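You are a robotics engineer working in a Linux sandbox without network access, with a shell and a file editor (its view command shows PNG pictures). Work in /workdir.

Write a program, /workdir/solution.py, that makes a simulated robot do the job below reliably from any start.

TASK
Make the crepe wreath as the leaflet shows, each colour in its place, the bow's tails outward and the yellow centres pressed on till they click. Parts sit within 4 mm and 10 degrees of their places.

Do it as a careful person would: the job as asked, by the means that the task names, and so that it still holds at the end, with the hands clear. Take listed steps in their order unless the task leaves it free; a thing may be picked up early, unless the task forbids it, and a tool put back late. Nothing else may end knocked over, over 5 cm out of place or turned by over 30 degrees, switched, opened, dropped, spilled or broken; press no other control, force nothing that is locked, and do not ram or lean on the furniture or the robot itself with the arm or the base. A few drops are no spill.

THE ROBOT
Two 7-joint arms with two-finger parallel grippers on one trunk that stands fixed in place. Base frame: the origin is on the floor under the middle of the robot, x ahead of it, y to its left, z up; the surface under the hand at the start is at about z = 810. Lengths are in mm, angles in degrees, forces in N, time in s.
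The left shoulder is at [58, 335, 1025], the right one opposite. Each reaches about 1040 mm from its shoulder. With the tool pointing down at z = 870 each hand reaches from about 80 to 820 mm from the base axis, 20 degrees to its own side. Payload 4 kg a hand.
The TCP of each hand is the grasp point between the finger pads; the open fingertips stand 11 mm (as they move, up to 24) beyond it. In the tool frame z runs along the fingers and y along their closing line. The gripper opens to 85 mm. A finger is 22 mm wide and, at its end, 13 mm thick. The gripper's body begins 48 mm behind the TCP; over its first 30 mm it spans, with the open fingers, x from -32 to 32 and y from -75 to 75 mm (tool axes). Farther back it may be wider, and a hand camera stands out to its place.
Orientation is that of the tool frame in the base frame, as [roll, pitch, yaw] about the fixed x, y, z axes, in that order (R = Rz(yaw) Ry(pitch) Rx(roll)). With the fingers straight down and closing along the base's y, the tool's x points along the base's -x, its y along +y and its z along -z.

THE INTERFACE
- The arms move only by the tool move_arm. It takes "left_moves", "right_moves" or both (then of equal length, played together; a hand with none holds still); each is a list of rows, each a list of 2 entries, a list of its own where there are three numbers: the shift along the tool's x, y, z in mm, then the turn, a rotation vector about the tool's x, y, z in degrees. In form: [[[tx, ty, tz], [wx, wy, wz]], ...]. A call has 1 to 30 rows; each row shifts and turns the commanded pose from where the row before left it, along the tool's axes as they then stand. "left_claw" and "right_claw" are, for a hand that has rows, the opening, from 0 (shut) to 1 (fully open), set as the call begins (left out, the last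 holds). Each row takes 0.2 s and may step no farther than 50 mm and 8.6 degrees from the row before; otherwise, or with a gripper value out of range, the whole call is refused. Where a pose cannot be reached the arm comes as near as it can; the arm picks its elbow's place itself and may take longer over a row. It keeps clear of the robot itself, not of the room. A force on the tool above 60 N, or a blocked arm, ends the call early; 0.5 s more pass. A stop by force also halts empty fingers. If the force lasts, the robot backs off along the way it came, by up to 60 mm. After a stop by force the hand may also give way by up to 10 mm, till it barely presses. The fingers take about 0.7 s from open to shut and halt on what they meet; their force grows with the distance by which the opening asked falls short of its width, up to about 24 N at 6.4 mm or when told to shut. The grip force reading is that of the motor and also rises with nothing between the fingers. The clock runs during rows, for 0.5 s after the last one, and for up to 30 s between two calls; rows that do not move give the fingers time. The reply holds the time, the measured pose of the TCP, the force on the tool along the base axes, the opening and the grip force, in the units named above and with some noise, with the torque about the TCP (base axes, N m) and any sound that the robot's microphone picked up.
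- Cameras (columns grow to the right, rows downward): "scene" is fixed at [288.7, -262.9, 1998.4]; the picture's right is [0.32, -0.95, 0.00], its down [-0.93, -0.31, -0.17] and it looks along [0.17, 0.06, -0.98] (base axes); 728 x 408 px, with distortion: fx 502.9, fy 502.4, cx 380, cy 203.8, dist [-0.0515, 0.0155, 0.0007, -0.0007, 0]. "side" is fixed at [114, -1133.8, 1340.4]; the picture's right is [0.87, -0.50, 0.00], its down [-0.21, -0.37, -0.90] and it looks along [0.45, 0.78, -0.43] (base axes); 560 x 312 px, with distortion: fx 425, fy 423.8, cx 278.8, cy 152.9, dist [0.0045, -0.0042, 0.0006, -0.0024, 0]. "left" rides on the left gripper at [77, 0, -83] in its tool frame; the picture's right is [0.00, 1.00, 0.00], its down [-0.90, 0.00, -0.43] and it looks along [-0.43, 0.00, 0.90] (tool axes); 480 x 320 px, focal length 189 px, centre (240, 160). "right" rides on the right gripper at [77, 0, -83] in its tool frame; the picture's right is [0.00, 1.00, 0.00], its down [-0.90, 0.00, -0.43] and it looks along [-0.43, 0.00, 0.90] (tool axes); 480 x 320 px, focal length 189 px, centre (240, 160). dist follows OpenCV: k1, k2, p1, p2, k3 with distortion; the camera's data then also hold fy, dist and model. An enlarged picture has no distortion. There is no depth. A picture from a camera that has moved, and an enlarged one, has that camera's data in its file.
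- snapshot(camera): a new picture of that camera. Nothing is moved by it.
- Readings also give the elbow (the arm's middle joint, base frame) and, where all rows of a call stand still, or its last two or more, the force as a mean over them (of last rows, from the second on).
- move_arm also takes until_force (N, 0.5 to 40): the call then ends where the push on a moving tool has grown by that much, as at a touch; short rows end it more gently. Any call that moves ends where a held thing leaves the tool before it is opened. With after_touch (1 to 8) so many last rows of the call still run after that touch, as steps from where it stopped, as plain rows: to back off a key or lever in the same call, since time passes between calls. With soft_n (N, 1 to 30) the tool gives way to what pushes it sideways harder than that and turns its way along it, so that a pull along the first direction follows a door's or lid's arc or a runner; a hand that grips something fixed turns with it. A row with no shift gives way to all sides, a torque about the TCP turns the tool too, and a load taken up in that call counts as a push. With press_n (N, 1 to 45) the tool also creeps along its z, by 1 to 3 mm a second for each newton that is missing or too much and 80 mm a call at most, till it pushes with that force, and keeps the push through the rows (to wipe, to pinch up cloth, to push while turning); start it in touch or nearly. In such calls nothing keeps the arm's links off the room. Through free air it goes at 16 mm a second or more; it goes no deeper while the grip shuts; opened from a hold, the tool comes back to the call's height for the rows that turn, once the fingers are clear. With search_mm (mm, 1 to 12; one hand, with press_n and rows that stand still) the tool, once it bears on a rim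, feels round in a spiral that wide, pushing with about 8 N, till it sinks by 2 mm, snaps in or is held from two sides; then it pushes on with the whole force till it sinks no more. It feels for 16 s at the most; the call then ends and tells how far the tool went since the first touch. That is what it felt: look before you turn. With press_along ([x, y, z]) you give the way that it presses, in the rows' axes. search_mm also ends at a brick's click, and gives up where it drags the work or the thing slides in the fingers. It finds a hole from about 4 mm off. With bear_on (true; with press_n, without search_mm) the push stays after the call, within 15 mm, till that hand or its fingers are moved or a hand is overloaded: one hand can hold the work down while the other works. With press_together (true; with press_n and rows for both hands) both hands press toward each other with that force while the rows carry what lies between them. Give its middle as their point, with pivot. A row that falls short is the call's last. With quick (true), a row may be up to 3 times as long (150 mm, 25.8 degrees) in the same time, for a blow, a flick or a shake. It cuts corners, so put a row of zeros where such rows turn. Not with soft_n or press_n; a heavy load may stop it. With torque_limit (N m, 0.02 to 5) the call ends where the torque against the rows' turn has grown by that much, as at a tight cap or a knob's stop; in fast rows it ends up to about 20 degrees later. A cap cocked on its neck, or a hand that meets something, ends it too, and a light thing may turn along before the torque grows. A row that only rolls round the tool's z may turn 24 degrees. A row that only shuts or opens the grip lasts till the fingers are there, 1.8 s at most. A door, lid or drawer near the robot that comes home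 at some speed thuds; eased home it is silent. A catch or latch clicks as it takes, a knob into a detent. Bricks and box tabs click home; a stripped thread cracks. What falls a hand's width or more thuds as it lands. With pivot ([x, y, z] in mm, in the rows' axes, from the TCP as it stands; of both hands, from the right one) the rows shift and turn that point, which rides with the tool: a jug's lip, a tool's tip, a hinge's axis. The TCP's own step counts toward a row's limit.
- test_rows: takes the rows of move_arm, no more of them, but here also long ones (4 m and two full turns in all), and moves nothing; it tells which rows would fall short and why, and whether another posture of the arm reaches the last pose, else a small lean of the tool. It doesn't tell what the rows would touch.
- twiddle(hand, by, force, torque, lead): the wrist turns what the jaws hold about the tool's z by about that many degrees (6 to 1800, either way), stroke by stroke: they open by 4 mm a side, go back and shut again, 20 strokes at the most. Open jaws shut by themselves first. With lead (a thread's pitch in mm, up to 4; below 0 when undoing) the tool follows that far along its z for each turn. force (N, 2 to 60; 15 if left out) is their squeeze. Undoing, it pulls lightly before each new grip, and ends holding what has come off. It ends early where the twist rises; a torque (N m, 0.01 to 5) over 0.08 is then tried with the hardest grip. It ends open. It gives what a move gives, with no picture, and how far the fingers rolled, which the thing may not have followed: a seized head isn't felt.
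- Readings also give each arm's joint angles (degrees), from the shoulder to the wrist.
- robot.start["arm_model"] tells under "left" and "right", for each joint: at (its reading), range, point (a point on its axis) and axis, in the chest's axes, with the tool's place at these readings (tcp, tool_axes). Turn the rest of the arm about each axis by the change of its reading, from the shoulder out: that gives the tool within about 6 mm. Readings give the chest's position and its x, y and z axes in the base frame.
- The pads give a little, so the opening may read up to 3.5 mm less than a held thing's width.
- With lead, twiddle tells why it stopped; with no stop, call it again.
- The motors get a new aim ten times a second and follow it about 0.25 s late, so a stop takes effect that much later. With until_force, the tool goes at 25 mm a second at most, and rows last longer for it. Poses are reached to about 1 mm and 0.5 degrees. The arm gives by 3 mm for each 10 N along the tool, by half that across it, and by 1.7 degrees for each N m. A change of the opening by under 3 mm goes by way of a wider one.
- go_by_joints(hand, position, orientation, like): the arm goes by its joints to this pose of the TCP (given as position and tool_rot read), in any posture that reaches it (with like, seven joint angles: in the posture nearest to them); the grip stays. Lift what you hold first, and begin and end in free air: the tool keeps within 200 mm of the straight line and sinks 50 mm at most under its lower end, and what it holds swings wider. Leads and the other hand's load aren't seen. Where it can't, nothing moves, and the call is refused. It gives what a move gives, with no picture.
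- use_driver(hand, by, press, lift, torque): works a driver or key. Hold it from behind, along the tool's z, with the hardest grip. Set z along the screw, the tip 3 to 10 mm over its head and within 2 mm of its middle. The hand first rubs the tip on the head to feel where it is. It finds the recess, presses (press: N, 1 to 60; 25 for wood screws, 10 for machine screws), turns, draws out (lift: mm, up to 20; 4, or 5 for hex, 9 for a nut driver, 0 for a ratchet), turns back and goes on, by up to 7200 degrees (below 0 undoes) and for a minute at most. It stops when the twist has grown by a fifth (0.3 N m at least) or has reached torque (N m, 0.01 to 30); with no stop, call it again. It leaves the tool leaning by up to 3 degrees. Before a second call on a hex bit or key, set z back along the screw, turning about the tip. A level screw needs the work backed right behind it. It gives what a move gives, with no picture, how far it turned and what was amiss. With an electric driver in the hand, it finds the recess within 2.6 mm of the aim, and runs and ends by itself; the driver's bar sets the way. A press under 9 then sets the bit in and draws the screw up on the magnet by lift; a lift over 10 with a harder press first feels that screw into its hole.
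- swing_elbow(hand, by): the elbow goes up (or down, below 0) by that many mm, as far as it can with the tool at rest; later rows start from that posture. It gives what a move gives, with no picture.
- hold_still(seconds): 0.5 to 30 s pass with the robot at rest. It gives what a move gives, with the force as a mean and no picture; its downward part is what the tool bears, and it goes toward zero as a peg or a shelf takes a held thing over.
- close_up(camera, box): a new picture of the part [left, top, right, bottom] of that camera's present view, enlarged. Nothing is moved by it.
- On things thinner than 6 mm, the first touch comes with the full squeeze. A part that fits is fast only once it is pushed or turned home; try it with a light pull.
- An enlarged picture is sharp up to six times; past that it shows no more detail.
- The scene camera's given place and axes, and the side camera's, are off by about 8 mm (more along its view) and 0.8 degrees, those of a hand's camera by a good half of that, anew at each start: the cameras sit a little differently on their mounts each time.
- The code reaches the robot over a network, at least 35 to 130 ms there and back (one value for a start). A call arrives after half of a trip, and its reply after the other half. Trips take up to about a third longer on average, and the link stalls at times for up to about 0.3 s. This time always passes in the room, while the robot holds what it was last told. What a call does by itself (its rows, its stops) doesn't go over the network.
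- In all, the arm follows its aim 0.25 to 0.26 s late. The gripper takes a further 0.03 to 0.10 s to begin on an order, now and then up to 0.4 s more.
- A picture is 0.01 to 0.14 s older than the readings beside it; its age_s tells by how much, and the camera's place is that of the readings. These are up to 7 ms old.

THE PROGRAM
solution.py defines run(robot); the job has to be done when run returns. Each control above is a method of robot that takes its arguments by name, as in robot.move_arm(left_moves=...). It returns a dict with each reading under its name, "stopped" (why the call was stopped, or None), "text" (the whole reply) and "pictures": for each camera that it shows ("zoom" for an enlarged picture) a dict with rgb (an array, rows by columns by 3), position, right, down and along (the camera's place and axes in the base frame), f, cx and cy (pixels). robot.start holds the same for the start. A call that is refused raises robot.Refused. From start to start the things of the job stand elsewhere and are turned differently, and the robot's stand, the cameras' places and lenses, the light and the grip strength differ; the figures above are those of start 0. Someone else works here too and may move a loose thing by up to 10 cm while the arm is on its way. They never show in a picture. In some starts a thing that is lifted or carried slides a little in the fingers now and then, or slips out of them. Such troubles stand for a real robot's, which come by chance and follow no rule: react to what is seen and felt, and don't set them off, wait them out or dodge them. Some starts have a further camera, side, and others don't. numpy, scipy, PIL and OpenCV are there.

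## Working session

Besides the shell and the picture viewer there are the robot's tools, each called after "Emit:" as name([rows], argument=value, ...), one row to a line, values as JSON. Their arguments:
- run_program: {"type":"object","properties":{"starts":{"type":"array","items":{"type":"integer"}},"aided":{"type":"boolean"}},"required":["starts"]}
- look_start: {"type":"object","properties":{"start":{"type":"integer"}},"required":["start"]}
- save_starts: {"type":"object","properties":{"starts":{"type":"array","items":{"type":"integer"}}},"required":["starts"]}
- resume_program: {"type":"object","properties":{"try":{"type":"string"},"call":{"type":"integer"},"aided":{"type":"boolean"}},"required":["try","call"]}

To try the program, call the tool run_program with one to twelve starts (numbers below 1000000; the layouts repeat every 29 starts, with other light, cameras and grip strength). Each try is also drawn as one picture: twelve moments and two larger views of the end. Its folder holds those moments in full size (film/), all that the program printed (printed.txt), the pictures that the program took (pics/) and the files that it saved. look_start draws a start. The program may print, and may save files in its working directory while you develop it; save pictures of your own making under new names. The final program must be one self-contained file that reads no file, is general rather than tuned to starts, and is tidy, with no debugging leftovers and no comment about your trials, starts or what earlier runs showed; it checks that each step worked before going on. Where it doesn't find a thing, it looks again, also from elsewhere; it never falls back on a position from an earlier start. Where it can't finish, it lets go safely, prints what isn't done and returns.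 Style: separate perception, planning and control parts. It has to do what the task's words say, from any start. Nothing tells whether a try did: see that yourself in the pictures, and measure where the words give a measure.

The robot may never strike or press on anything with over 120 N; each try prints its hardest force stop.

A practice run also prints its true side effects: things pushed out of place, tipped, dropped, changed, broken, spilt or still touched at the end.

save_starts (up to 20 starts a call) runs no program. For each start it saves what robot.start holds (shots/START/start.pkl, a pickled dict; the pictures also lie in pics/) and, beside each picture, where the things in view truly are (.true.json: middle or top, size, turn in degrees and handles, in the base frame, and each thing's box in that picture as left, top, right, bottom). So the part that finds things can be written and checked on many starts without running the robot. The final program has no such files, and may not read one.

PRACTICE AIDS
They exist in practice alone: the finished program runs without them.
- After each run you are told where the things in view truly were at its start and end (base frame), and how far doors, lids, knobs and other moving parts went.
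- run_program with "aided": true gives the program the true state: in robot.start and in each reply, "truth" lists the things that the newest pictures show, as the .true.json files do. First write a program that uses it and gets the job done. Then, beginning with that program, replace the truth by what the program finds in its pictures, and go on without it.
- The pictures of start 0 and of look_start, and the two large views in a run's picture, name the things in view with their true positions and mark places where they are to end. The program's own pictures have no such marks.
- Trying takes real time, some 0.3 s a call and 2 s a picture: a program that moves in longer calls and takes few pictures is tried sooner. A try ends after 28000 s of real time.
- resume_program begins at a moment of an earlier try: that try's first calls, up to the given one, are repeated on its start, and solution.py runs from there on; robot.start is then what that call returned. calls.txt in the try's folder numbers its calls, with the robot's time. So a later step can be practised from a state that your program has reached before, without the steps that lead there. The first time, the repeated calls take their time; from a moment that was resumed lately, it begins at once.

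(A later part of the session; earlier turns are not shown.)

```bash
cd /workdir; cat src/c_view.py src/d_spot.py
```

```text
# ======================================================================================
# Perception
# ======================================================================================

CAMERA = Pose([77, 0, -83], np.array([[0, -0.90246, -0.43077], [1, 0, 0], [0, -0.43077, 0.90246]]))
PICTURE_SIZE, FOCAL_LENGTH = np.array([480, 320]), 189.0


class View:
    """A picture, the pose of its camera, and the solids that block part of it."""

    def __init__(self, picture, camera, blockers=()):
        self.rgb = picture["rgb"].astype(np.float32)
        self.focal, self.middle = picture["f"], np.array([picture["cx"], picture["cy"]])
        self.camera = camera
        self.smooth = cv2.GaussianBlur(self.rgb, (0, 0), 0.7)
        self.open = np.zeros(self.rgb.shape[:2], np.uint8)
        self.open[3:-3, 3:-3] = 1
        for solid in blockers:
            self.cover(self.open, solid[self.outline(solid)], 3)

    def project(self, points):
        q = (points - self.camera.p) @ self.camera.R
        return np.clip(self.middle + self.focal * q[..., :2] / np.maximum(q[..., 2:], 1), -9e3, 9e3)

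    def pixel_size(self, point):
        return np.linalg.norm(point - self.camera.p) / self.focal

    def outline(self, solid):
        return cv2.convexHull(self.project(solid).astype(np.float32), returnPoints=False).ravel()

    def cover(self, mask, polygon, rim):
        corners = [np.round(self.project(polygon) - 0.5).astype(np.int32)]
        cv2.fillPoly(mask, corners, 0)
        cv2.polylines(mask, corners, True, 0, rim)

    def normals(self, points, tangents):
        pixels = self.project(points)
        along = unit(self.project(points + 0.1 * tangents) - pixels)
        return pixels, along[:, ::-1] * [1, -1]


def sample(image, pixels):
    """The image's values at a two-dimensional array of pixel places; zero outside it."""
    places = (pixels - 0.5).astype(np.float32)
    return cv2.remap(image, places[..., 0], places[..., 1], cv2.INTER_LINEAR)


# ---- Edges ---------------------------------------------------------------------------

def visible_edges(view, shape, pose, spacing=5.0):
    """Points and tangents, in the shape's frame, along the edges that the view should show."""
    mask, points, tangents = view.open.copy(), [np.zeros((0, 3))], [np.zeros((0, 3))]
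    side = 1 if (view.camera.p - pose.p) @ pose.R[:, 2] > 0 else -1
    for piece in [piece for piece in shape[::-side] if piece.facing != -side]:
        corners = piece.points
        if piece.solid:
            corners = corners[view.outline(pose @ corners)]
        if piece.sharp:
            loop = np.vstack([corners, corners[:1]]) if len(corners) > 2 else corners
            pixels = view.project(pose @ loop)
            run = np.r_[0, np.cumsum(np.linalg.norm(np.diff(pixels, axis=0), axis=1))]
            at = np.arange(spacing / 2, run[-1], spacing)
            spots = np.stack([np.interp(at, run, loop[:, i]) for i in range(3)], 1)
            seen = sample(mask, view.project(pose @ spots)[None])[0] > 0 if len(at) else []
            points.append(spots[seen])
            tangents.append(unit(np.diff(loop, axis=0))[np.searchsorted(run, at) - 1][seen])
        if len(corners) > 2:
            view.cover(mask, pose @ corners, 3)
    return np.vstack(points), np.vstack(tangents)


def edge_field(view, blur):
    image = cv2.GaussianBlur(np.log(view.rgb + 25), (0, 0), blur)
    return [cv2.Sobel(image, -1, dx, 1 - dx) * blur / 8 for dx in (1, 0)]


def edge_scores(view, slopes, points, tangents, shifts):
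    """For each shift, how well the picture's gradients run across the shifted edges."""
    normals = view.normals(points, tangents)[1].astype(np.float32)
    nx, ny = normals[:, :1], normals[:, 1:]
    scores = []
    for chunk in np.array_split(shifts, len(shifts) // 2000 + 1):
        pixels = view.project(points + chunk[:, None])
        gx, gy = sample(slopes[0], pixels), sample(slopes[1], pixels)
        across = np.linalg.norm(gx * nx + gy * ny, axis=2)
        along = np.linalg.norm(gx * ny - gy * nx, axis=2)
        scores.append(np.tanh((across - along) / 0.1).mean(1))
    return np.concatenate(scores)


def edge_search(view, shape, pose, shifts, turns=((0, 0, 0),), blur=2.0):
    """The best of the poses that the given shifts and turns reach."""
    slopes, best = edge_field(view, blur), (-1.0, pose)
    for by in turns:
        turned = pose.nudged(np.r_[0, 0, 0, by])
        points, tangents = visible_edges(view, shape, turned, 8.0)
        if len(points) >= 8:
            scores = edge_scores(view, slopes, turned @ points, tangents @ turned.R.T, shifts)
            if scores.max() > best[0]:
                best = scores.max(), turned.shifted(shifts[scores.argmax()])
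    return best[1]


def nearest_edges(view, pixels, normals, reach):
    """Where the colour steps across each normal, and a weight for how clear the step is."""
    steps = span(reach + 2, 0.5)
    colours = sample(view.smooth, pixels[:, None] + steps[:, None] * normals[:, None])
    colours = cv2.GaussianBlur(colours, (7, 1), 1.6, borderType=cv2.BORDER_REPLICATE)
    slope = np.linalg.norm(colours[:, 2:] - colours[:, :-2], axis=2)
    before, here, after = slope[:, :-2], slope[:, 1:-1], slope[:, 2:]
    steps = steps[2:-2]
    merit = np.sqrt(here) * np.exp(-(steps / reach) ** 2) * (here >= before) * (here > after)
    best = np.arange(len(pixels)), merit.argmax(1)
    bend = np.minimum(before - 2 * here + after, -1e-6)[best]
    offset = steps[best[1]] + np.clip(0.25 * (before - after)[best] / bend, -0.5, 0.5)
    return pixels + offset[:, None] * normals, np.minimum(here[best] / 10, 1) * (merit[best] > 0)


ON_TABLE = np.array([20, 20, 1e-3, 1e-3, 1e-3, 20])


def edge_fit(views, shape, pose, slack=ON_TABLE):
    """Refines a pose on the pictures' edges; slack says how freely each of its six axes may move.

    Returns the pose and, for each view, the share of expected edges that were found there.
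    """
    change = np.zeros(6)
    for reach in (5.0, 3.0, 2.0):
        now, found = pose.nudged(change * slack), []
        for view in views:
            points, tangents = visible_edges(view, shape, now)
            if len(points) < 8:
                return pose, [0.0] * len(views)
            pixels, normals = view.normals(now @ points, tangents @ now.R.T)
            found.append((view, points, normals, *nearest_edges(view, pixels, normals, reach)))

        def misses(change):
            now = pose.nudged(change * slack)
            return [((view.project(now @ points) - edges) * normals).sum(1)
                    for view, points, normals, edges, _ in found]

        def residuals(change):
            miss = np.concatenate(misses(change)) / (reach / 4)
            weight = np.concatenate([item[-1] for item in found])
            return np.r_[weight * np.sign(miss) * np.sqrt(np.log1p(miss ** 2)), change]

        change = least_squares(residuals, change, method="lm", max_nfev=80).x
    shares = [np.mean((abs(miss) < 1.2) & (item[-1] > 0.5))
              for miss, item in zip(misses(change), found)]
    return pose.nudged(change * slack), shares


def camera_mount(picture):
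    """The hand camera's true pose in the tool's frame, from a picture of the open gripper."""
    view = View(picture, CAMERA)
    shape = [Piece(ends) for ends in np.vstack([GRIPPER_EDGES, mirrored(GRIPPER_EDGES)])]
    fits = []
    for depth in span(14, 2):
        pose = edge_search(view, shape, Pose(), grid(span(14, 1), span(14, 1), [depth]), blur=3)
        pose = edge_search(view, shape, pose, grid(*[span(1.2, 0.3)] * 3), blur=1.5)
        fits.append(edge_fit([view], shape, pose, np.array([20, 20, 20, 1, 1, 1])))
    pose, (share,) = max(fits, key=lambda fit: fit[1])
    return pose.inverse() @ CAMERA, share


# ---- Colours -------------------------------------------------------------------------

def table_colour(view):
    pixels = view.smooth[view.open > 0]
    red, green, blue = np.log(pixels + 10).T
    brown = (abs(red - blue - 0.7) < 0.35) & (abs(red - green - 0.22) < 0.2) & (green > 4.1)
    return np.median(pixels[brown] if brown.any() else pixels, axis=0)


def tones(log_colours):
    """Red over green, green over blue, and brightness."""
    return (log_colours @ [[1, 0, 0], [-1, 1, 0.6], [0, -1, 0]]).astype(np.float32)


def bareness(tone):
    """1 for the table's hue, falling to 0 for any other."""
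    return np.exp(-(tone[..., :2] ** 2).sum(-1) / 0.15 ** 2)


WORK_DEPTH = 120, 1160


class Chart:
    """A view redrawn from straight above, in tones relative to the table's."""

    STEP = 2.5

    def __init__(self, view, middle, reach, height):
        xs, ys = middle[0] + span(reach, self.STEP), middle[1] + span(reach, self.STEP)
        xs = xs[(xs > WORK_DEPTH[0]) & (xs < WORK_DEPTH[1])]
        self.places = grid(xs, ys, [TABLE_Z + height]).reshape(len(xs), len(ys), 3)
        pixels, self.table = view.project(self.places), table_colour(view)
        self.seen = (sample(view.open, pixels) > 0).astype(np.float32)
        self.tone = tones(np.log((sample(view.smooth, pixels) + 10) / (self.table + 10)))
        bare = bareness(self.tone) * self.seen
        light, weight = (cv2.GaussianBlur(image, (0, 0), 16) for image in (bare * self.tone[..., 2], bare))
        self.tone[..., 2] -= light / (weight + 0.02)
        self.tone *= self.seen[..., None]
        self.foreign = self.seen - bare

    def painting(self, shape, yaw):
        """The shape's expected tones from above, and the margin of table around it."""
        fine = 4
        half = int(max(apart(piece.points, UP).max() for piece in shape) / self.STEP) + 7
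        image = np.zeros((fine * (2 * half + 1),) * 2 + (3,), np.float32)
        for piece in placed(shape, Pose.level((0, 0, 0), yaw)):
            if piece.colour is not None:
                corners = ((piece.points[:, 1::-1] / self.STEP + half + 0.5) * fine).astype(np.int32)
                colour = np.minimum(piece.colour, np.log(265 / (self.table + 10)))
                cv2.fillPoly(image, [cv2.convexHull(corners) if piece.solid else corners],
                             tones(colour).tolist())
        image = cv2.GaussianBlur(cv2.resize(image, (2 * half + 1,) * 2, interpolation=cv2.INTER_AREA),
                                 (0, 0), 0.9)
        size = np.linalg.norm(image, axis=2)
        outside = cv2.distanceTransform((size < 0.2 * size.max()).astype(np.uint8), cv2.DIST_L2, 3)
        return image, (outside < 5).astype(np.float32), ((outside >= 2) & (outside < 5)).astype(np.float32)

    def spot(self, shape, turns, least, least_seen=0.8):
        """Places where the shape's colours show, as (score, pose); a perfect match scores 1."""
        def correlate(image, kernel):
            return cv2.filter2D(image, -1, kernel, borderType=cv2.BORDER_CONSTANT)

        scores, energy = [], (self.tone ** 2).sum(2)
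        for yaw in turns:
            image, window, margin = self.painting(shape, yaw)
            power = (image ** 2).sum(2)
            shown = correlate(self.seen, power)
            match = sum(correlate(self.tone[..., i], image[..., i]) for i in range(3))
            score = 2 * match / (shown + correlate(energy, window) + 1e-3)
            score -= 0.5 * (correlate(self.foreign, margin) + 3) / (correlate(self.seen, margin) + 3)
            scores.append(score * (shown > least_seen * power.sum()))
        best, which = np.max(scores, axis=0), np.argmax(scores, axis=0)
        peaks = np.argwhere((best >= cv2.dilate(best, np.ones((9, 9)))) & (best > least))
        return sorted(((best[i, j], Pose.level([*self.places[i, j, :2], TABLE_Z], turns[which[i, j]]))
                       for i, j in peaks), key=lambda found: -found[0])


def find_leaflet(views):
    """The pose of the card: pale inside its lower corners, with table just outside them."""
    def probes(gap):
        across = np.linspace(-200, 200, 15)
        front = grid([-gap], across, [0]) if gap > 0 else grid([-gap / 2], across, [3 - gap * 0.87])
        sides = [(z * CARD_BACK / CARD_TOP, side * (CARD_WIDTH / 2 + gap), z)
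                 for z in (8, 20, 32, 44, 56) for side in (-1, 1)]
        return np.vstack([front, sides])

    points = np.vstack([probes(12), probes(-12), probes(-40)])
    signs = np.repeat([1, -0.5, -0.5], len(points) // 3) * 3 / len(points)
    maps = []
    for view in views:
        bare = bareness(tones(np.log((view.smooth + 10) / (table_colour(view) + 10))))
        maps.append(cv2.GaussianBlur((bare - 0.5) * view.open, (0, 0), 1.5))
    best = -1.0, Pose([750, -150, TABLE_Z])
    for shifts, turns in ((grid(span(320, 10), span(450, 12), [0]), span(30, 5)),
                          (grid(span(14, 2), span(18, 3), [0]), span(4, 1))):
        start = best[1]
        for yaw in turns:
            pose = Pose.level(start.p, start.yaw + yaw)
            places = (pose @ points) + shifts[:, None]
            scores = np.mean([sample(image, view.project(places)) @ signs
                              for view, image in zip(views, maps)], axis=0)
            if scores.max() > best[0]:
                best = scores.max(), pose.shifted(shifts[scores.argmax()])
    return best
```

```bash
cd /workdir; cat src/e_scene.py src/f_plan.py
```

```text
# ---- Parts and wreath ----------------------------------------------------------------

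@dataclass(eq=False)
class Part:
    kind: Kind
    pose: Pose
    score: float = 1.0
    moves: int = 0      # how often it has been set down on its way


def find_parts(views, sight):
    """The parts that lie flat on the table within sight of the views' cameras, clearest first."""
    seen, parts = [], []
    for view in views:
        chart = Chart(view, view.camera.p, sight, 6)
        seen += [Part(kind, pose, score) for kind in KINDS
                 for score, pose in chart.spot(kind.shape, kind.turns, 0.62)]
    for part in sorted(seen, key=lambda part: -part.score):
        if not any(overlap(part, other) for other in parts):
            parts.append(part)
    return parts


def overlap(part, other):
    """Whether the middle of either part lies on the other."""
    return apart(part.pose.p, other.pose.p) < 65 and any(
        apart(a.pose.p, b.pose @ filled(b.kind.shape)).min() < 7 for a, b in ((part, other), (other, part)))


def yaw_turns(reach, step):
    return grid([0], [0], span(reach, step))


def fit_lying(view, kind, pose, shift, yaw):
    """The exact pose of a part that lies flat within the given shift and yaw of a pose."""
    turns = yaw_turns(yaw if kind is not CENTRE else 0, 4)
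    pose = edge_search(view, kind.shape, pose, grid(span(shift, 1), span(shift, 1), [0]), turns)
    slack = ON_TABLE * [1, 1, 1, 1, 1, 1e-4 if kind is CENTRE else 1]
    pose, (share,) = edge_fit([view], kind.shape, pose, slack)
    return pose, share


def fit_held(view, kind, pose):
    """The pose of a part in the tool's frame: the given one, unless another fits clearly better."""
    slack = np.array([1, 0.2, 1, 3, 3, 3]) * ([1, 1, 1, 0.03, 0.03, 0.03] if kind is CENTRE else 1)
    (share,) = edge_fit([view], kind.shape, pose, slack / 12)[1]
    if share > 0.82:
        return pose, share
    turns = [0] if kind is CENTRE else span(20, 4)
    starts = [pose @ Pose.level((0, 0, 0), spin) for spin in turns]
    fits = [edge_fit([view], kind.shape, start, slack) for start in starts]
    if max(fit[1][0] for fit in fits) < 0.75:
        shifts, swings = grid(span(8, 1), [0], span(8, 1)), grid([0], turns, [0])
        fits += [edge_fit([view], kind.shape, edge_search(view, kind.shape, start, shifts, swings), slack)
                 for start in starts[1::2] or starts]
    other, (other_share,) = max(fits, key=lambda fit: fit[1][0] - np.linalg.norm(fit[0].p - pose.p) / 60)
    return (other, other_share) if other_share > share + 0.14 else (pose, share)


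def spot_wreath(views, mounted):
    """The wreath's rough pose, by its colours, as (score, pose)."""
    shape, turns = (wreath_shape(mounted), np.arange(0, 360, 9)) if mounted else (RING, [0])
    found = [(0.0, None)]
    for view in views:
        found += Chart(view, view.camera.p, 620, 20 if mounted else 12).spot(shape, turns, 0.3, 0.55)
    return max(found, key=lambda item: item[0])


def fit_wreath(view, mounted, pose):
    """The wreath's exact pose, from a view of all of it. A bare ring is turned to any of its pegs."""
    shifts = grid(span(12, 1.5), span(12, 1.5), [0])
    if mounted:
        shape = wreath_shape(mounted)
        pose = edge_search(view, shape, pose, shifts, yaw_turns(9, 1.5))
    else:
        pins = [piece for peg in range(PEGS) for piece in placed(PIN, peg_pose(peg))]
        shape = RING + pins
        pose = edge_fit([view], RING, edge_search(view, RING, pose, shifts))[0]
        pose = edge_search(view, pins, pose, np.zeros((1, 3)), yaw_turns(180 / PEGS + 1, 0.5), 1.2)
    pose, (share,) = edge_fit([view], shape, pose)
    return pose, share


def key_likeness(view, foot):
    """How much better a bare peg's edges fit the short key than a pin."""
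    shares = []
    for shape in (KEY, PIN):
        pose = edge_search(view, shape, foot, grid(span(2, 0.5), span(2, 0.5), [0]), blur=1.5)
        shares.append(edge_fit([view], shape, pose, ON_TABLE / 20)[1][0])
    return shares[0] - shares[1]


def fit_peg(view, mounted, pose, peg):
    """The wreath's pose, made exact at one peg; with the shares of its edges and of the peg's."""
    shape = wreath_shape(mounted)
    pose = edge_search(view, shape, pose, grid(span(5, 1), span(5, 1), [0]))
    pose, (share,) = edge_fit([view], shape, pose, ON_TABLE * [1, 1, 1, 1, 1, 0.05])
    foot = pose @ peg_pose(peg)
    exact, (peg_share,) = edge_fit([view], stack_shape(mounted, peg), foot, ON_TABLE / 10)
    return pose.shifted(exact.p - foot.p), share, peg_share


@dataclass
class Scene:
    """What is known of the table: the leaflet, the ring, and the parts on and off it."""
    leaflet: Pose = None
    ring: Pose = None
    mounted: list = field(default_factory=list)
    loose: list = field(default_factory=list)
    outline: np.ndarray = None      # places where things have stood, and so the table is

    def card_solids(self):
        return [self.leaflet @ CARD_STAND]

    def wreath_solids(self):
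        pieces = [piece.points for piece in wreath_shape(self.mounted)[len(RING):]]
        return [self.ring @ points for points in RING_SEGMENTS + pieces]

    def seat(self, kind, peg):
        return self.ring @ seat_pose(kind, peg)

    def steps_left(self):
        return [step for step in STEPS if step not in self.mounted]

    def at_hand(self, kind):
        """The clearest loose parts of a kind, no more of them than the wreath still takes."""
        needed = sum(step[0] is kind for step in self.steps_left())
        parts = [part for part in self.loose if part.kind is kind]
        return sorted(parts, key=lambda part: -part.score)[:needed]

    def sure_parts(self):
        return [part for kind in KINDS for part in self.at_hand(kind)]

    def notice(self, view, sight):
        """Brings the loose parts up to date with a view; returns those that it shows."""
        found = find_parts([view], sight)
        for known in list(self.loose):
            matches = [part for part in found if overlap(part, known)]
            rim = view.project(known.pose @ circle(known.kind.radius, 6))
            plain = (apart(known.pose.p, view.camera.p) < sight / 2 and sample(view.open, rim[None]).all())
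            if matches and (plain or matches[0].score > known.score - 0.15):
                matches[0].moves = known.moves
            elif matches:
                found.remove(matches[0])
                continue
            if matches or plain:
                self.loose.remove(known)
        self.loose += found
        return found


# ======================================================================================
# Planning
# ======================================================================================

UPPER_ARM, FOREARM, WRIST_TO_TCP = 420.8, 314.4, 309.5
TILTS = (0, 8, 16, 24, 32, 40, 48, 55)
CRUISE = 64.0       # how high over the table the fingertips and their load travel
TOO_COSTLY = 30.0   # costs have no unit; a plan that costs more is not carried out
ROW_SHIFT, ROW_TURN = 40.0, 8.0


def barrier(value, soft, hard):
    """Nothing up to the soft limit, 2 at the hard one, and steep beyond it."""
    excess = np.maximum((value - soft) / (hard - soft), 0)
    return 2 * excess ** 2 + 60 * np.maximum(excess - 1, 0)


def wrist_of(stances):
    return stances[..., :3] - WRIST_TO_TCP * tool_axes(stances)[..., 2]


def elbow_of(shoulder, wrist):
    """Where the elbow stands when it is as high as it can be."""
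    stretch = np.linalg.norm(wrist - shoulder, axis=-1, keepdims=True)
    line = (wrist - shoulder) / stretch
    along = np.minimum((stretch ** 2 + UPPER_ARM ** 2 - FOREARM ** 2) / (2 * stretch), UPPER_ARM)
    return shoulder + along * line + np.sqrt(UPPER_ARM ** 2 - along ** 2) * unit(UP - line * line[..., 2:])


def strain(shoulder, stances):
    """The cost of nearing the ends of the arm's reach and joints, or a straight wrist."""
    axes, wrist = tool_axes(stances), wrist_of(stances)
    line, forearm = wrist - shoulder, wrist - elbow_of(shoulder, wrist)
    stretch, fingers = np.linalg.norm(line, axis=-1), axes[..., 2]
    twist = abs(bearing(np.einsum("...i,...ij->...j", forearm, axes)))
    least_bend = angle_between(line, fingers) - angle_between(line, forearm)
    return (barrier(stretch, 698, 718) + barrier(stretch, 335, 295) + barrier(twist, 130, 165)
            + barrier(angle_between(forearm, fingers), 98, 110) + barrier(least_bend, 26, 12))


def hand_spheres(opening):
    """The hand as rows of (x, y, z, radius, the gap it should keep), in the tool's frame."""
    tip, inner = finger_reach(opening), opening / 2
    side = [(x, inner + 4, tip - back, 5, 5) for x in (-6, 6) for back in (5, 18)]
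    side += [(0, inner + 13, tip - 36, 14, 8), (0, inner * 0.6 + 24, -42, 19, 10), (0, 56, -68, 19, 14)]
    middle = [(0, 0, -85, 38, 14), (0, 0, -125, 42, 14), (0, 0, -175, 48, 20), (0, 0, -240, 55, 25),
              (0, 0, -310, 62, 25), (82, 0, -93, 30, 16), (50, 0, -115, 25, 14)]
    return np.vstack([side, np.array(side) * [1, -1, 1, 1, 1], middle])


def card_distance(leaflet, points):
    """How far points are from the leaflet with its stand, or from the wall behind it."""
    x, y, z = np.moveaxis(leaflet.inverse() @ points, -1, 0)
    slope = np.hypot(CARD_BACK, CARD_TOP)
    beyond = np.array([(z * CARD_BACK - x * CARD_TOP) / slope, abs(y) - CARD_WIDTH / 2,
                       (x * CARD_BACK + z * CARD_TOP) / slope - slope])
    distance = np.linalg.norm(beyond.clip(min=0), axis=0) + beyond.max(0).clip(max=0)
    return np.minimum(distance, WALL_BEHIND_CARD - x)


class Obstacles:
    """The leaflet, and the other things as a cloud of points; those below the floor do not count."""

    def __init__(self, scene, without=None, floor=TABLE_Z):
        wreath = [circle(radius, RING_TOP, 120) for radius in (80, 93, 107, RING_RADIUS)]
        wreath.append(filled(wreath_shape(scene.mounted)[len(RING):]))
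        parts = [part.pose @ filled(part.kind.shape) for part in scene.sure_parts() if part is not without]
        points = np.vstack([scene.ring @ np.vstack(wreath)] + parts)
        self.tree = cKDTree(np.unique(np.round(points[points[:, 2] > floor] / 2) * 2, axis=0))
        self.leaflet = scene.leaflet

    def room(self, points):
        return np.minimum(self.tree.query(points)[0], card_distance(self.leaflet, points))

    def crowding(self, stances, spheres, card_gap=26):
        centres = stances[:, None, :3] + np.einsum("nij,sj->nsi", tool_axes(stances), spheres[:, :3])
        radii, wanted = spheres[:, 3], spheres[:, 4]
        gaps, low = np.full(centres.shape[:2], 90.0), centres[..., 2] - radii - wanted < self.tree.maxes[2]
        gaps[low] = self.tree.query(centres[low], distance_upper_bound=90)[0].clip(max=90)
        return np.maximum(barrier((gaps - radii) / wanted, 1, 0),
                          barrier(card_distance(self.leaflet, centres) - radii, card_gap, 8)).max(1)


def effort(shoulder, stances, obstacles, spheres):
    cost = strain(shoulder, stances)
    possible = cost < TOO_COSTLY
    cost[possible] += obstacles.crowding(stances[possible], spheres)
    return cost


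def station_cost(shoulder, stances, obstacles, rise):
    """The cost of working at the stances, and of looking with open fingers from the rise above them."""
    narrow, wide = hand_spheres(31), hand_spheres(FULLY_OPEN)
    swing = wrap(stances[..., 3] - bearing(wrist_of(stances) - shoulder))
    return (np.maximum(effort(shoulder, stances, obstacles, narrow),
                       effort(shoulder, moved(stances, rise * UP), obstacles, wide))
            + (stances[..., 4] / 25) ** 2 + (swing / 130) ** 2)


def best_of(costs):
    return np.unravel_index(costs.argmin(), costs.shape)


def grasps_of(kind):
    """Every way to hold a part: its grips, and the hand's stances for them in the part's frame."""
    grips, stances = [], []
    for grip in kind.grips:
        for tilt in TILTS:
            low_end = np.interp(tilt, [0, 15, 50], [0, 7, 9.5])
            stance = np.array([0, 0, 0, grip.heading, tilt], float)
            height = grip.tip_height + (FINGER_WIDTH / 2 - low_end) * np.sin(np.radians(tilt))
            grips.append(grip)
            stances.append(moved(stance, height * UP - pose_of(stance) @ [-low_end, 0, FINGER_REACH]))
    return grips, np.array(stances)


def plan_seats(scene, shoulder, kind, peg, grasps):
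    """For each turn that the part may sit in and each grasp: cost, seating stance, viewing stance."""
    seat = scene.seat(kind, peg)
    frames = [Pose.level(seat.p, seat.yaw + yaw) for yaw in range(0, 360, kind.symmetry)]
    stances, rise = on_frames(frames, grasps), TABLE_Z + CRUISE - seat.p[2]
    obstacles = Obstacles(scene, floor=seat.p[2] + min(grip.tip_height for grip in kind.grips))
    lookouts = np.array([moved(stances, rise * UP + 66 * toward(stances[..., 3] + aside))
                         for aside in (138, -138)])
    looking = effort(shoulder, lookouts, obstacles, hand_spheres(31))
    lookouts = np.where((looking[0] < looking[1])[..., None], lookouts[0], lookouts[1])
    return station_cost(shoulder, stances, obstacles, rise) + looking.min(0) / 2, stances, lookouts


def free_spots(scene, part):
    """Places on the table with room for the part, well clear of the finished wreath."""
    spots = grid(np.arange(*WORK_DEPTH, 25), span(1000, 25), [TABLE_Z])
    edges = ConvexHull(scene.outline[:, :2]).equations
    room = Obstacles(scene, without=part).room(spots) - part.kind.radius
    return spots[((spots[:, :2] @ edges[:, :2].T + edges[:, 2]).max(1) < 0) & (room > 28)
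                 & (apart(spots, scene.ring.p) > 180 + part.kind.radius)]


def plan_spots(scene, shoulder, part, grasps, onward):
    """For some free spots and turns and each grasp: the cost and the stance of setting a part down.

    onward is the shoulder of the arm that is to take it from there.
    """
    spots = free_spots(scene, part)
    worth = (barrier(apart(spots, onward), 600, 740) + barrier(apart(spots, onward), 400, 280)
             + barrier(apart(spots, shoulder), 660, 1000) + apart(spots, part.pose.p) / 500)
    chosen = []
    for index in np.argsort(worth):
        if len(chosen) < 14 and all(apart(spots[index], spots[other]) > 45 for other in chosen):
            chosen.append(index)
    frames = [Pose.level(spots[index], yaw) for index in chosen for yaw in HEADINGS]
    stances = on_frames(frames, grasps)
    cost = station_cost(shoulder, stances, Obstacles(scene, without=part), CRUISE)
    return cost + np.repeat(worth[chosen], len(HEADINGS))[:, None], stances


@dataclass
class Pick:
    cost: float
    side: str
    part: Part
    grip: Grip
    stance: np.ndarray
    onward: str = None      # the arm that takes over after the part is set down; None to mount it


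def plan_pick(scene, shoulders, sides, parts, peg):
    """The best way to take one of the parts: to its peg at once, or else to a better place."""
    kind = parts[0].kind
    grips, grasps = grasps_of(kind)
    shallow = np.array([grip.tip_height / 8 for grip in grips])
    taking = {(side, part): shallow + station_cost(shoulders[side], on_frames([part.pose], grasps)[0],
                                                   obstacles, CRUISE)
              for part in parts for obstacles in [Obstacles(scene, without=part)] for side in sides}

    def option(side, part, costs, onward=None):
        best = costs.argmin()
        return Pick(costs[best], side, part, grips[best], on_frames([part.pose], grasps)[0, best], onward)

    def by_way_of_table(side, part, onward):
        costs = taking[side, part].copy()
        good = np.argsort(costs)[:20]
        costs[good] += plan_spots(scene, shoulders[side], part, grasps[good], shoulders[onward])[0].min(0)
        costs[np.setdiff1d(np.arange(len(costs)), good)] = np.inf
        return option(side, part, costs, onward)

    side, part = min(taking, key=lambda key: taking[key].min())
    if peg is None:
        onward = min(shoulders, key=lambda side: apart(shoulders[side], scene.ring.p))
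    else:
        seating = {side: plan_seats(scene, shoulders[side], kind, peg, grasps)[0].min(0)
                   for side in shoulders}
        onward = min(seating, key=lambda side: seating[side].min())
        direct = min((option(*key, taking[key] + seating[key[0]]) for key in taking),
                     key=lambda pick: pick.cost)
        ideal = taking[side, part].min() + seating[onward].min()
        if direct.cost < min(ideal + 2.5 + 4 * part.moves, TOO_COSTLY):
            return direct
    return min((by_way_of_table(side, part, onward) for side in sides), key=lambda pick: pick.cost)


def in_the_way(scene, kind, peg):
    """The loose parts that a part would cover, or hem in, once it is on its peg."""
    cover = cKDTree((scene.seat(kind, peg) @ filled(kind.shape))[:, :2])
    return [part for part in scene.sure_parts()
            if cover.query((part.pose @ filled(part.kind.shape))[:, :2])[0].min() < 6
            or cover.query(part.pose.p[:2])[0] < 22]


def plan_vantage(scene, shoulder, point, distance, side):
    """A stance from which the camera sees a point from that far, to one side of the fingers."""
    stances = grid([0], [0], [0], HEADINGS, [20, 32, 44])
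    sight = CAMERA @ (distance * unit(np.array([0.3 * side, -0.27, 1])))
    stances = moved(stances, point - tool_axes(stances) @ sight)
    cost = (station_cost(shoulder, stances, Obstacles(scene), 0)
            + barrier(stances[:, 2] - TABLE_Z, 150, 110) - (stances[:, 4] / 25) ** 2)
    return cost.min(), stances[cost.argmin()]


def sweep(shoulder, start, goal, per_row=1):
    """Stances a row apart: the wrist goes straight, and the hand never winds past the shoulder."""
    ends = np.array([start, goal], float)
    wrists = wrist_of(ends)
    outward = bearing(wrists - shoulder)
    ends[:, 3] = outward + wrap(ends[:, 3] - outward)

    def stances(count):
        shares = np.linspace(0, 1, count + 1)[:, None]
        path = ends[0] + shares * (ends[1] - ends[0])
        return moved(path, (wrists[0] + shares * (wrists[1] - wrists[0]) - wrist_of(path)) * [1, 1, 0])

    steps = np.diff(stances(16), axis=0) * 16
    rows = max(np.linalg.norm(steps[:, :3], axis=1).max() / ROW_SHIFT, np.hypot(*steps[0, 3:]) / ROW_TURN)
    return stances((int(rows) + 1) * per_row)[1:]


def plan_route(shoulder, start, goal, obstacles, spheres):
    """A way to the goal, direct or by the best of some detours.

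    Returns by how much it is worse than its two ends, and its stances.
    """
    per_row = 5

    def costs(stances):
        crowding = obstacles.crowding(stances, spheres, 40) if obstacles else np.zeros(len(stances))
        return np.array([strain(shoulder, stances) / 2, crowding])

    at_ends = costs(np.array([start, goal]))

    def route(*stops):
        path = np.vstack([sweep(shoulder, a, b, per_row) for a, b in zip(stops, stops[1:])])
        ends = np.array([start, goal])[:, None, :3]
        nearness = np.exp(-(np.linalg.norm(path[:, :3] - ends, axis=2) / 50) ** 2)
        excess = (costs(path) - (at_ends[..., None] * nearness).max(1)).clip(min=0)
        return excess.max(1).sum(), path[per_row - 1::per_row]

    routes = [route(start, goal)]
    if routes[0][0] > 0.6:
        random, direct = np.random.default_rng(0), routes[0][1]
        offsets = random.normal(size=(400, 5)) * [90, 90, 30, 30, 10] * random.uniform(0.2, 1.3, (400, 1))
        offsets[:, 2] = abs(offsets[:, 2]) + abs(offsets[:, 4])
        stops = direct[random.integers(len(direct), size=400)] + offsets
        stops[:, 4] = stops[:, 4].clip(0, TILTS[-1])
        routes += [route(start, stop, goal) for stop in stops]
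    return min(routes, key=lambda found: found[0] + 0.03 * len(found[1]))
```

```bash
cd /workdir; cat src/g_hand.py src/h_job.py
```

```text
# ======================================================================================
# Control
# ======================================================================================

STILL = [[0, 0, 0], [0, 0, 0]]


class Setback(Exception):
    """A step went wrong, but may be tried again after a fresh look."""


class Bump(Setback):
    """The hand met something where it expected free air."""


@dataclass
class Load:
    part: Part
    grip: Grip
    pose: Pose      # of the part, in the tool's frame


class Hand:
    """One arm with its gripper and camera."""

    def __init__(self, robot, side):
        self.robot, self.side, self.sign = robot, side, 1 if side == "left" else -1
        self.shoulder = np.array(robot.start["chest position"]) + [58, 335 * self.sign, 0]
        self.park = np.array([290, 500 * self.sign, TABLE_Z + 330, 15 * self.sign, 0])
        self.read(robot.start)
        self.aim = self.pose        # the commanded pose, which the rows start from
        self.mount = CAMERA
        self.load = None

    # ---- Readings and pictures

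    def read(self, reply):
        def own(name):
            return np.array(reply[f"{self.side}_{name}"], float)

        self.pose = Pose(own("position"), Rotation.from_euler("xyz", own("tool_rot"), degrees=True).as_matrix())
        self.opening, self.force = float(own("grip_width")), own("contact_force")
        self.elbow, self.joints = own("elbow"), own("joint angles")

    @property
    def stance(self):
        return stance_of(self.pose)

    @property
    def holding(self):
        return self.load is not None and abs(self.opening - self.load.grip.width) < 3.5

    def snapshot(self):
        return self.robot.snapshot(camera=self.side)["pictures"][self.side]

    def close_up(self, points):
        """An enlarged picture of the part of the camera's view that takes in the points."""
        seen = (self.pose @ self.mount).inverse() @ points
        pixels = PICTURE_SIZE / 2 + FOCAL_LENGTH * seen[:, :2] / np.maximum(seen[:, 2:], 20)
        low, high = pixels.min(0).clip(0, PICTURE_SIZE), pixels.max(0).clip(0, PICTURE_SIZE)
        half = PICTURE_SIZE / 2 * np.clip(((high - low) / PICTURE_SIZE).max(), 0.2, 1)
        middle = np.clip((low + high) / 2, half, PICTURE_SIZE - half)
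        return self.enlarged([int(edge) for edge in np.r_[middle - half, middle + half]])

    def enlarged(self, box):
        return self.robot.close_up(camera=self.side, box=box)["pictures"]["zoom"]

    def view(self, picture, blockers=()):
        """A picture just taken, in the base frame, with the gripper and its load masked."""
        solids = gripper_solids(self.opening)
        if self.load:
            solids += [self.load.pose @ piece.points for piece in self.load.part.kind.shape]
        return View(picture, self.pose @ self.mount, [self.pose @ solid for solid in solids] + list(blockers))

    def inner_view(self, picture):
        """A picture just taken, in the tool's frame."""
        return View(picture, self.mount, gripper_solids(self.opening))

    # ---- Moves

    def send(self, rows, opening=None, **options):
        if opening is not None:
            options[f"{self.side}_claw"] = min(opening / FULLY_OPEN, 1.0)
        for first in range(0, len(rows), 30):
            try:
                reply = self.robot.move_arm(**{f"{self.side}_moves": rows[first:first + 30]}, **options)
            except self.robot.Refused as refusal:
                self.aim = self.pose
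                raise Setback(f"a move was refused: {refusal}") from refusal
            self.read(reply)
            if reply["stopped"]:
                self.aim = self.pose
                break
        return reply

    def wait(self, rows=2, opening=None):
        self.send([STILL] * rows, opening)

    def rows_through(self, poses):
        rows = []
        for pose in poses:
            step, self.aim = self.aim.inverse() @ pose, pose
            rows.append([step.p.tolist(), turn_vector(step.R).tolist()])
        return rows

    def miss(self):
        return np.r_[self.pose.p - self.aim.p, turn_vector(self.pose.R @ self.aim.R.T)]

    def follow(self, path, opening=None):
        """Moves through free air along stances that are a row apart."""
        reply = self.send(self.rows_through(map(pose_of, path)) + [STILL] * 2, opening)
        if self.load and not self.holding:
            raise Setback(f"the {self.load.part.kind.name} slipped")
        if reply["stopped"] or np.linalg.norm(self.force) > 6:
            raise Bump(f"the {self.side} arm met something on its way")
        for _ in range(4):
            before = self.pose
            if np.linalg.norm(self.miss()) < 4:
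                break
            self.wait(3)
            if np.linalg.norm(self.pose.p - before.p) < 0.5:
                break
        miss = self.miss()
        if np.linalg.norm(miss[:3]) > 4 or np.linalg.norm(miss[3:]) > 1.5:
            self.aim = self.pose
        else:
            self.aim = self.aim.nudged(miss * [0.6, 0.6, 0.6, 0.25, 0.25, 0.25])
        if np.linalg.norm(miss[:3]) > 14 or np.linalg.norm(miss[3:]) > 4:
            raise Setback(f"the {self.side} arm fell short")

    def go(self, stance, opening=None):
        self.follow(sweep(self.shoulder, stance_of(self.aim), stance), opening)

    def rise_to(self, height):
        """Goes straight up till the fingertips are that high over the table."""
        tips = self.pose @ grid([-FINGER_WIDTH / 2, FINGER_WIDTH / 2], [0], [FINGER_REACH])
        lowest = min(tips[:, 2].min(), (self.pose @ self.load.pose).p[2] if self.load else np.inf)
        if lowest < TABLE_Z + height - 5:
            self.go(moved(stance_of(self.aim), (TABLE_Z + height - lowest) * UP))

    def shift(self, by, rest=2):
        self.send(self.rows_through([self.aim.shifted(by)]) + [STILL] * rest)

    def feel_down(self, stance, opening=None):
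        """Goes down to a stance, slowly at the end, and stops at a touch. Returns the height left."""
        start, goal = self.aim, pose_of(stance)
        length, by = np.linalg.norm(goal.p - start.p), turn_vector(goal.R @ start.R.T)
        left = np.r_[np.arange(length - 5, 8, -5), 8, 6, 4, 2, 0]
        poses = [start.nudged(np.r_[goal.p - start.p, by] * (1 - rest / length)) for rest in left[left < length]]
        self.send(self.rows_through(poses), opening, until_force=3.5)
        return self.pose.p[2] - goal.p[2]

    def centre_load(self, point):
        """Brings the load's axis over a point, in steps small enough not to upset the arm."""
        for _ in range(8):
            miss = (point - self.pose @ self.load.pose.p) * [1, 1, 0]
            size = np.linalg.norm(miss)
            if size < 0.4:
                return
            self.shift(miss * (1 if size < 0.9 else 0.7 if size < 3 else min(1, 20 / size)))

    def press_down(self, force, depth, search=None):
        """Creeps straight down by up to that depth, till it pushes with that force."""
        options = {"search_mm": search} if search else {}
        reply = self.send([STILL] * int(depth / 3.2 + 4), press_n=force,
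                          press_along=(-UP @ self.pose.R).tolist(), **options)
        self.aim = self.pose
        return reply["text"]

    def ease_off(self):
        """Takes back the push that is left after a press."""
        for _ in range(3):
            if self.force[2] < 3:
                return
            self.shift(0.27 * (self.force[2] - 1) * UP, rest=1)
            self.aim = self.pose

    def grip(self):
        self.wait(4, 0)

    def release(self):
        opening = self.load.grip.opening
        for _ in range(3):
            self.wait(3, opening)
            if self.opening > opening - 3:
                break
        self.load = None

    def raise_elbow(self):
        sag = elbow_of(self.shoulder, wrist_of(self.stance))[2] - self.elbow[2]
        if sag > 25:
            try:
                self.read(self.robot.swing_elbow(hand=self.side, by=float(sag)))
                self.aim = Pose(self.pose.p, self.aim.R)
            except self.robot.Refused:
                pass

    def unwind(self):
        """Goes by its joints to the parking stance, in the usual posture."""
        goal = pose_of(self.park)
        try:
            self.read(self.robot.go_by_joints(
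                hand=self.side, position=goal.p.tolist(), like=[-35 * self.sign, 0, 0, 95, 0, 85, 20 * self.sign],
                orientation=Rotation.from_matrix(goal.R).as_euler("xyz", degrees=True).tolist()))
            self.aim = self.pose
        except self.robot.Refused:
            pass


# ======================================================================================
# The job
# ======================================================================================

# Stances from which the left hand looks over the table; the right hand takes their mirror images.
SURVEY = np.array([(440, 120, 1190, 0, 35), (470, 120, 1190, 0, 56), (350, 150, 1190, 0, 15),
                   (460, 540, 1190, 15, 32)], float)
GRIPPER_BOX = [110, 150, 370, 320]
FAIR_FIT = 0.42     # the least share of a shape's edges that must be found for it to count as seen
TRIES = 7


class Job:
    def __init__(self, robot):
        self.hands = {side: Hand(robot, side) for side in ("left", "right")}
        self.shoulders = {side: hand.shoulder for side, hand in self.hands.items()}
        self.scene = Scene()
        self.surveys = self.looks = 0
        self.in_doubt = True    # whether the table has to be surveyed before the next step
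        self.calibrated = {side: 0.0 for side in self.hands}

    # ---- Getting about

    def travel(self, hand, goal, opening=None):
        """Takes a hand to a stance over the table, with the other one out of the way."""
        for other in self.hands.values():
            if other is not hand and apart(other.pose.p, other.park) > 40:
                self.cross(other, other.park)
        self.cross(hand, goal, opening)

    def cross(self, hand, goal, opening=None):
        hand.rise_to(CRUISE)
        spheres = hand_spheres(opening or hand.opening)
        if hand.load:
            rim = hand.load.pose @ circle(hand.load.part.kind.radius - 6, 6, 10)
            spheres = np.vstack([spheres, np.c_[rim, np.full((len(rim), 2), 6)]])
        obstacles = Obstacles(self.scene) if self.scene.ring else None
        cost, path = plan_route(hand.shoulder, stance_of(hand.aim), goal, obstacles, spheres)
        if cost > TOO_COSTLY / 2:
            raise Setback(f"no clear way for the {hand.side} hand")
        hand.follow(path, opening)

    # ---- Looking

    def survey(self):
        """Looks over the whole table with both hands, each time from other places."""
        aside = self.surveys and 70 * toward(137.5 * self.surveys + 60) * [0.6, 1, 0]
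        self.surveys += 1
        shots = []
        for hand in self.hands.values():
            for stance in moved(SURVEY, aside) * [1, hand.sign, 1, hand.sign, 1]:
                self.travel(hand, stance, FULLY_OPEN)
                shots.append((hand, hand.pose, hand.snapshot()))
                if self.calibrated[hand.side] < 0.9:
                    mount, share = camera_mount(hand.enlarged(GRIPPER_BOX))
                    if share > self.calibrated[hand.side]:
                        hand.mount, self.calibrated[hand.side] = mount, share

        def views(blockers):
            return [View(picture, pose @ hand.mount,
                         [pose @ solid for solid in gripper_solids(FULLY_OPEN)] + blockers)
                    for hand, pose, picture in shots]

        scene = self.scene
        score, scene.leaflet = find_leaflet([view for number, view in enumerate(views([]))
                                             if number % len(SURVEY) < 2])
        ring = spot_wreath(views(scene.card_solids()), scene.mounted)[1]
        if score < 0.5 or ring is None:
            raise Setback("the ring and the leaflet were not both seen")
        scene.ring = ring
        self.find_wreath(min(self.hands.values(), key=lambda hand: apart(hand.shoulder, ring.p)))
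        scene.loose = find_parts(views(scene.card_solids() + scene.wreath_solids()), 620)
        scene.loose = scene.sure_parts()
        places = [scene.ring @ circle(RING_RADIUS, 0)] + [part.pose.p for part in scene.sure_parts()]
        scene.outline = np.vstack(places + ([] if scene.outline is None else [scene.outline]))
        self.in_doubt = False

    def look_from_above(self, hand, point):
        """A picture of the table around a point, each time from another side or distance."""
        distance, side = 340 + 40 * (self.looks % 3), 1 if self.looks % 2 else -1
        self.looks += 1
        cost, stance = plan_vantage(self.scene, hand.shoulder, point, distance, side)
        if cost < TOO_COSTLY:
            self.travel(hand, stance)
        return hand.snapshot()

    def notice(self, hand, picture, sight):
        return self.scene.notice(hand.view(picture, self.scene.card_solids() + self.scene.wreath_solids()), sight)

    def find_wreath(self, hand):
        """Finds the wreath afresh, and with it the parts around it."""
        scene = self.scene
        for _ in range(6):
            picture = self.look_from_above(hand, scene.ring.p)
            rough = spot_wreath([hand.view(picture, scene.card_solids())], scene.mounted)[1]
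            if rough is None:
                continue
            view = hand.view(hand.close_up(rough @ circle(165, 20)), scene.card_solids())
            scene.ring, share = fit_wreath(view, scene.mounted, rough)
            in_view = sample(view.open, view.project(rough @ circle(PEG_CIRCLE, 20))[None]).mean()
            if share > 0.55 and in_view > 0.8 and (scene.mounted or self.find_key(hand)):
                self.notice(hand, picture, 420)
                return
        raise Setback("the wreath was not found")

    def find_key(self, hand):
        """Turns the bare ring's frame to its key. False if no peg stands out as the key."""
        feet = [self.scene.ring @ peg_pose(peg) for peg in range(PEGS)]
        likeness = [key_likeness(hand.view(hand.close_up(foot @ circle(20, 15))), foot) for foot in feet]
        runner_up, key = np.argsort(likeness)[-2:]
        self.scene.ring = Pose.level(self.scene.ring.p, feet[key].yaw)
        return likeness[key] > max(0.05, likeness[runner_up] + 0.15)

    def search_near(self, hand, point, kind):
        """Looks for a part around a place where it was last."""
        for _ in range(2):
            found = self.notice(hand, self.look_from_above(hand, point), 420)
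            if any(part.kind is kind and apart(part.pose.p, point) < 130 for part in found):
                return

    # ---- Taking and setting down

    def pick(self, parts, peg):
        """Takes one of the parts. Returns the hand, and the arm that is to take over, if any."""
        scene = self.scene
        plan = plan_pick(scene, self.shoulders, self.hands, parts, peg)
        if plan.cost > TOO_COSTLY:
            plan.part.score -= 0.1
            raise Setback(f"no way to take the {plan.part.kind.name}")
        hand = self.hands[plan.side]
        self.travel(hand, moved(plan.stance, (CRUISE + 6) * UP), FULLY_OPEN)
        hand.raise_elbow()
        part = self.examine(hand, plan.part)
        plan = plan_pick(scene, self.shoulders, [hand.side], [part], peg)
        if plan.cost > TOO_COSTLY:
            raise Setback(f"no way to take the {part.kind.name}")
        self.travel(hand, moved(plan.stance, CRUISE * UP), plan.grip.opening)
        self.take(hand, part, plan.grip, plan.stance)
        return hand, plan.onward

    def examine(self, hand, expected):
        """The part under the hand, as it lies now."""
        scene, kind, picture = self.scene, expected.kind, hand.snapshot()
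        found = [part for part in self.notice(hand, picture, 240) if overlap(part, expected)]
        part = found[0] if found else expected
        if part.kind is kind:
            view = hand.view(picture, scene.card_solids())
            pose, share = fit_lying(view, kind, part.pose, 5, 24 if kind in BLOOMS else 12)
            if share > (FAIR_FIT if found else 0.75):
                part.pose, part.score = pose, 1.0
                scene.loose = [other for other in scene.loose if other is not part] + [part]
                return part
            scene.loose = [other for other in scene.loose if other is not part]
        self.search_near(hand, expected.pose.p, kind)
        raise Setback(f"the {kind.name} is not where it was")

    def take(self, hand, part, grip, stance):
        kind = part.kind
        if hand.feel_down(stance, grip.opening) > kind.height - grip.tip_height - 3.5:
            raise Setback(f"the fingers met something above the {kind.name}")
        hand.grip()
        if abs(hand.opening - grip.width) > 2.5:
            raise Setback(f"the fingers missed the {kind.name}")
        view = hand.view(hand.close_up(part.pose @ circle(max(0.75 * kind.radius, 20), 6)))
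        off_middle = (hand.pose.inverse() @ part.pose.p)[1]
        pose, share = fit_lying(view, kind, part.pose.shifted(-off_middle * hand.pose.R[:, 1]), 3, 8)
        if share < FAIR_FIT:
            raise Setback(f"the {kind.name} was not seen between the fingers")
        self.scene.loose = [other for other in self.scene.loose if other is not part]
        hand.load = Load(part, grip, hand.pose.inverse() @ pose)
        hand.rise_to(CRUISE)

    def set_down(self, hand, onward):
        """Lays the load on a free spot, handy for the arm that takes it next."""
        part, grasp = hand.load.part, stance_of(hand.load.pose.inverse())[None]
        part.pose = Pose.level(np.r_[hand.pose.p[:2], TABLE_Z], 0)
        costs, stances = plan_spots(self.scene, hand.shoulder, part, grasp, self.shoulders[onward])
        stance = stances[best_of(costs)]
        self.travel(hand, moved(stance, CRUISE * UP))
        if hand.feel_down(moved(stance, -3 * UP)) > 9:
            self.scene.loose.append(Part(part.kind, Pose.level(np.r_[hand.pose.p[:2], TABLE_Z], 0), 0.0))
            hand.rise_to(CRUISE)
            self.notice(hand, self.look_from_above(hand, np.r_[stance[:2], TABLE_Z]), 420)
            raise Setback("the spot was not free")
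        lying = hand.pose @ hand.load.pose
        part.pose, part.moves = Pose.level(np.r_[lying.p[:2], TABLE_Z], lying.yaw), part.moves + 1
        hand.release()
        self.scene.loose.append(part)
        hand.rise_to(CRUISE)

    # ---- Mounting

    def plan_seat(self, hand, peg):
        grasp = stance_of(hand.load.pose.inverse())[None]
        costs, stances, lookouts = plan_seats(self.scene, hand.shoulder, hand.load.part.kind, peg, grasp)
        best = best_of(costs)
        if costs[best] > TOO_COSTLY:
            raise Setback("the peg is out of reach with this grip")
        return stances[best], lookouts[best]

    def sight_load(self, hand, picture):
        """Measures the load in the fingers. False if it had to be found anew, having slid."""
        load = hand.load
        held, share = fit_held(hand.inner_view(picture), load.part.kind, load.pose)
        change = load.pose.inverse() @ held
        if share < 0.5 or change.lean > 20 or np.linalg.norm(change.p) > 7:
            raise Setback(f"the {load.part.kind.name} has shifted in the fingers")
        unmoved, load.pose = held is load.pose, held
        return unmoved

    def sight_peg(self, hand, peg):
        """From beside the peg, measures it and the load. False if the wreath is not where it was."""
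        scene = self.scene
        self.travel(hand, self.plan_seat(hand, peg)[1])
        picture = hand.close_up(np.vstack([scene.ring @ peg_pose(peg) @ circle(32, 15),
                                           hand.pose @ hand.load.pose @ circle(24, 6)]))
        self.sight_load(hand, picture)
        view = hand.view(picture, scene.card_solids())
        ring, share, peg_share = fit_peg(view, scene.mounted, scene.ring, peg)
        if min(share, peg_share) < FAIR_FIT:
            return False
        scene.ring = ring
        return True

    def insert(self, hand, peg, search):
        """Lowers the load onto its peg and presses it home. False if it does not get there."""
        kind = hand.load.part.kind
        seat, depth = self.scene.seat(kind, peg).p, peg_height(peg) - kind.seat + 3.5
        for _ in range(3):
            stance = self.plan_seat(hand, peg)[0]
            self.travel(hand, moved(stance, (TABLE_Z + CRUISE - seat[2]) * UP))
            if self.sight_load(hand, hand.close_up(hand.pose @ hand.load.pose @ circle(55, 6))):
                break
        if hand.feel_down(moved(stance, depth * UP)) < 3:
            hand.wait()
            hand.centre_load(seat)
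            heard = hand.press_down(kind.press, depth, search)
            for force in (1, 1.6):
                gap = (hand.pose @ hand.load.pose).p[2] - seat[2]
                if gap < 1.2 and (kind is not CENTRE or "snap" in heard) or not hand.holding:
                    break
                heard += hand.press_down(force * kind.press, max(gap, 0) + 4)
            gap = (hand.pose @ hand.load.pose).p[2] - seat[2]
            hand.ease_off()
            if hand.holding and (("snap" in heard) if kind is CENTRE else abs(gap) < 3.5):
                return True
        hand.rise_to(CRUISE)
        return False

    def mount(self, hand, peg):
        kind, failures = hand.load.part.kind, 0
        for _ in range(6):
            if not self.sight_peg(hand, peg):
                self.find_wreath(hand)
            elif self.insert(hand, peg, search=3 if failures else None):
                hand.release()
                self.scene.mounted.append((kind, peg))
                hand.rise_to(CRUISE + 25)
                return
            else:
                failures += 1
                if failures == 3:
                    break
        raise Setback(f"the {kind.name} did not go on")

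    def inspect(self, hand, kind, peg):
        """Whether the top part on a peg is seen to sit in its place."""
        scene = self.scene
        view = hand.view(hand.close_up(scene.ring @ peg_pose(peg) @ circle(55, 15)), scene.card_solids())
        ring, share, _ = fit_peg(view, scene.mounted, scene.ring, peg)
        seat = ring @ seat_pose(kind, peg)
        pose, part_share = fit_lying(view, kind, seat, 3, 12)
        return bool(min(share, part_share) > FAIR_FIT and apart(pose.p, seat.p) < 3
                    and abs(wrap(pose.yaw - seat.yaw)) < 7)

    def confirm(self, hand, kind, peg):
        """Looks at a mounted part, from elsewhere if in doubt, and strikes it off if it is not on."""
        hand.wait(3, FULLY_OPEN)
        for _ in range(3):
            if self.inspect(hand, kind, peg):
                return
            self.find_wreath(hand)
        self.scene.mounted.remove((kind, peg))
        raise Setback(f"the {kind.name} does not sit right")

    # ---- The steps

    def advance(self, kind, peg):
        """Does the next thing toward a step: clears its place, brings its part nearer, or mounts it."""
        scene = self.scene
        if self.in_doubt or not scene.at_hand(kind):
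            self.survey()
            if not scene.at_hand(kind):
                raise Setback(f"no {kind.name} is in sight")
        blocking = in_the_way(scene, kind, peg)
        strangers = [part for part in blocking if part.kind is not kind or len(blocking) > 1]
        if strangers:
            hand, onward = self.pick(strangers[:1], None)
        else:
            hand, onward = self.pick(blocking or scene.at_hand(kind), peg)
        if onward:
            self.set_down(hand, onward)
        else:
            self.mount(hand, peg)
            self.confirm(hand, kind, peg)

    def recover(self):
        """Leaves both hands empty, above the table and in the usual posture."""
        for hand in self.hands.values():
            hand.wait()
            hand.aim = hand.pose
            if hand.holding:
                self.set_down(hand, hand.side)
            elif hand.load:
                kind, place = hand.load.part.kind, np.r_[hand.pose.p[:2], TABLE_Z]
                hand.load = None
                self.search_near(hand, place, kind)
            elif hand.opening < 26:
                hand.wait(3, 33)
            hand.rise_to(CRUISE)
            if hand.joints[5] < 0 or abs(hand.joints[4:]).max() > 168:
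                hand.go(moved(hand.stance, 120 * UP - 80 * toward(hand.stance[3])))
                hand.unwind()

    def work(self):
        """Takes the steps in their order. Returns the setback that made it give up, if any."""
        setbacks, rounds, troubled = Counter(), Counter(), False
        while troubled or self.scene.steps_left():
            step = (self.scene.steps_left() or [None])[0]
            rounds[step] += 1
            try:
                if troubled:
                    self.recover()
                    troubled = False
                elif rounds[step] > 5 * TRIES:
                    return Setback("no headway was made")
                else:
                    self.advance(*step)
            except Setback as setback:
                setbacks[step], troubled = setbacks[step] + 1, True
                self.in_doubt |= isinstance(setback, Bump) or setbacks[step] % 3 == 0
                if setbacks[step] == TRIES:
                    return setback
        return None

    def withdraw(self):
        """Lays down what a hand still holds, and takes both hands away from the work."""
        for hand in self.hands.values():
            for _ in range(3):
                with suppress(Setback):
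                    if hand.holding:
                        self.set_down(hand, hand.side)
                    hand.load = None
                    self.cross(hand, hand.park, FULLY_OPEN)
                    break


def run(robot):
    job = Job(robot)
    setback = job.work()
    job.withdraw()
    if job.scene.steps_left():
        print(f"Gave up: {setback}. Not done:",
              ", ".join(f"{kind.name} on peg {peg}" for kind, peg in job.scene.steps_left()))
```

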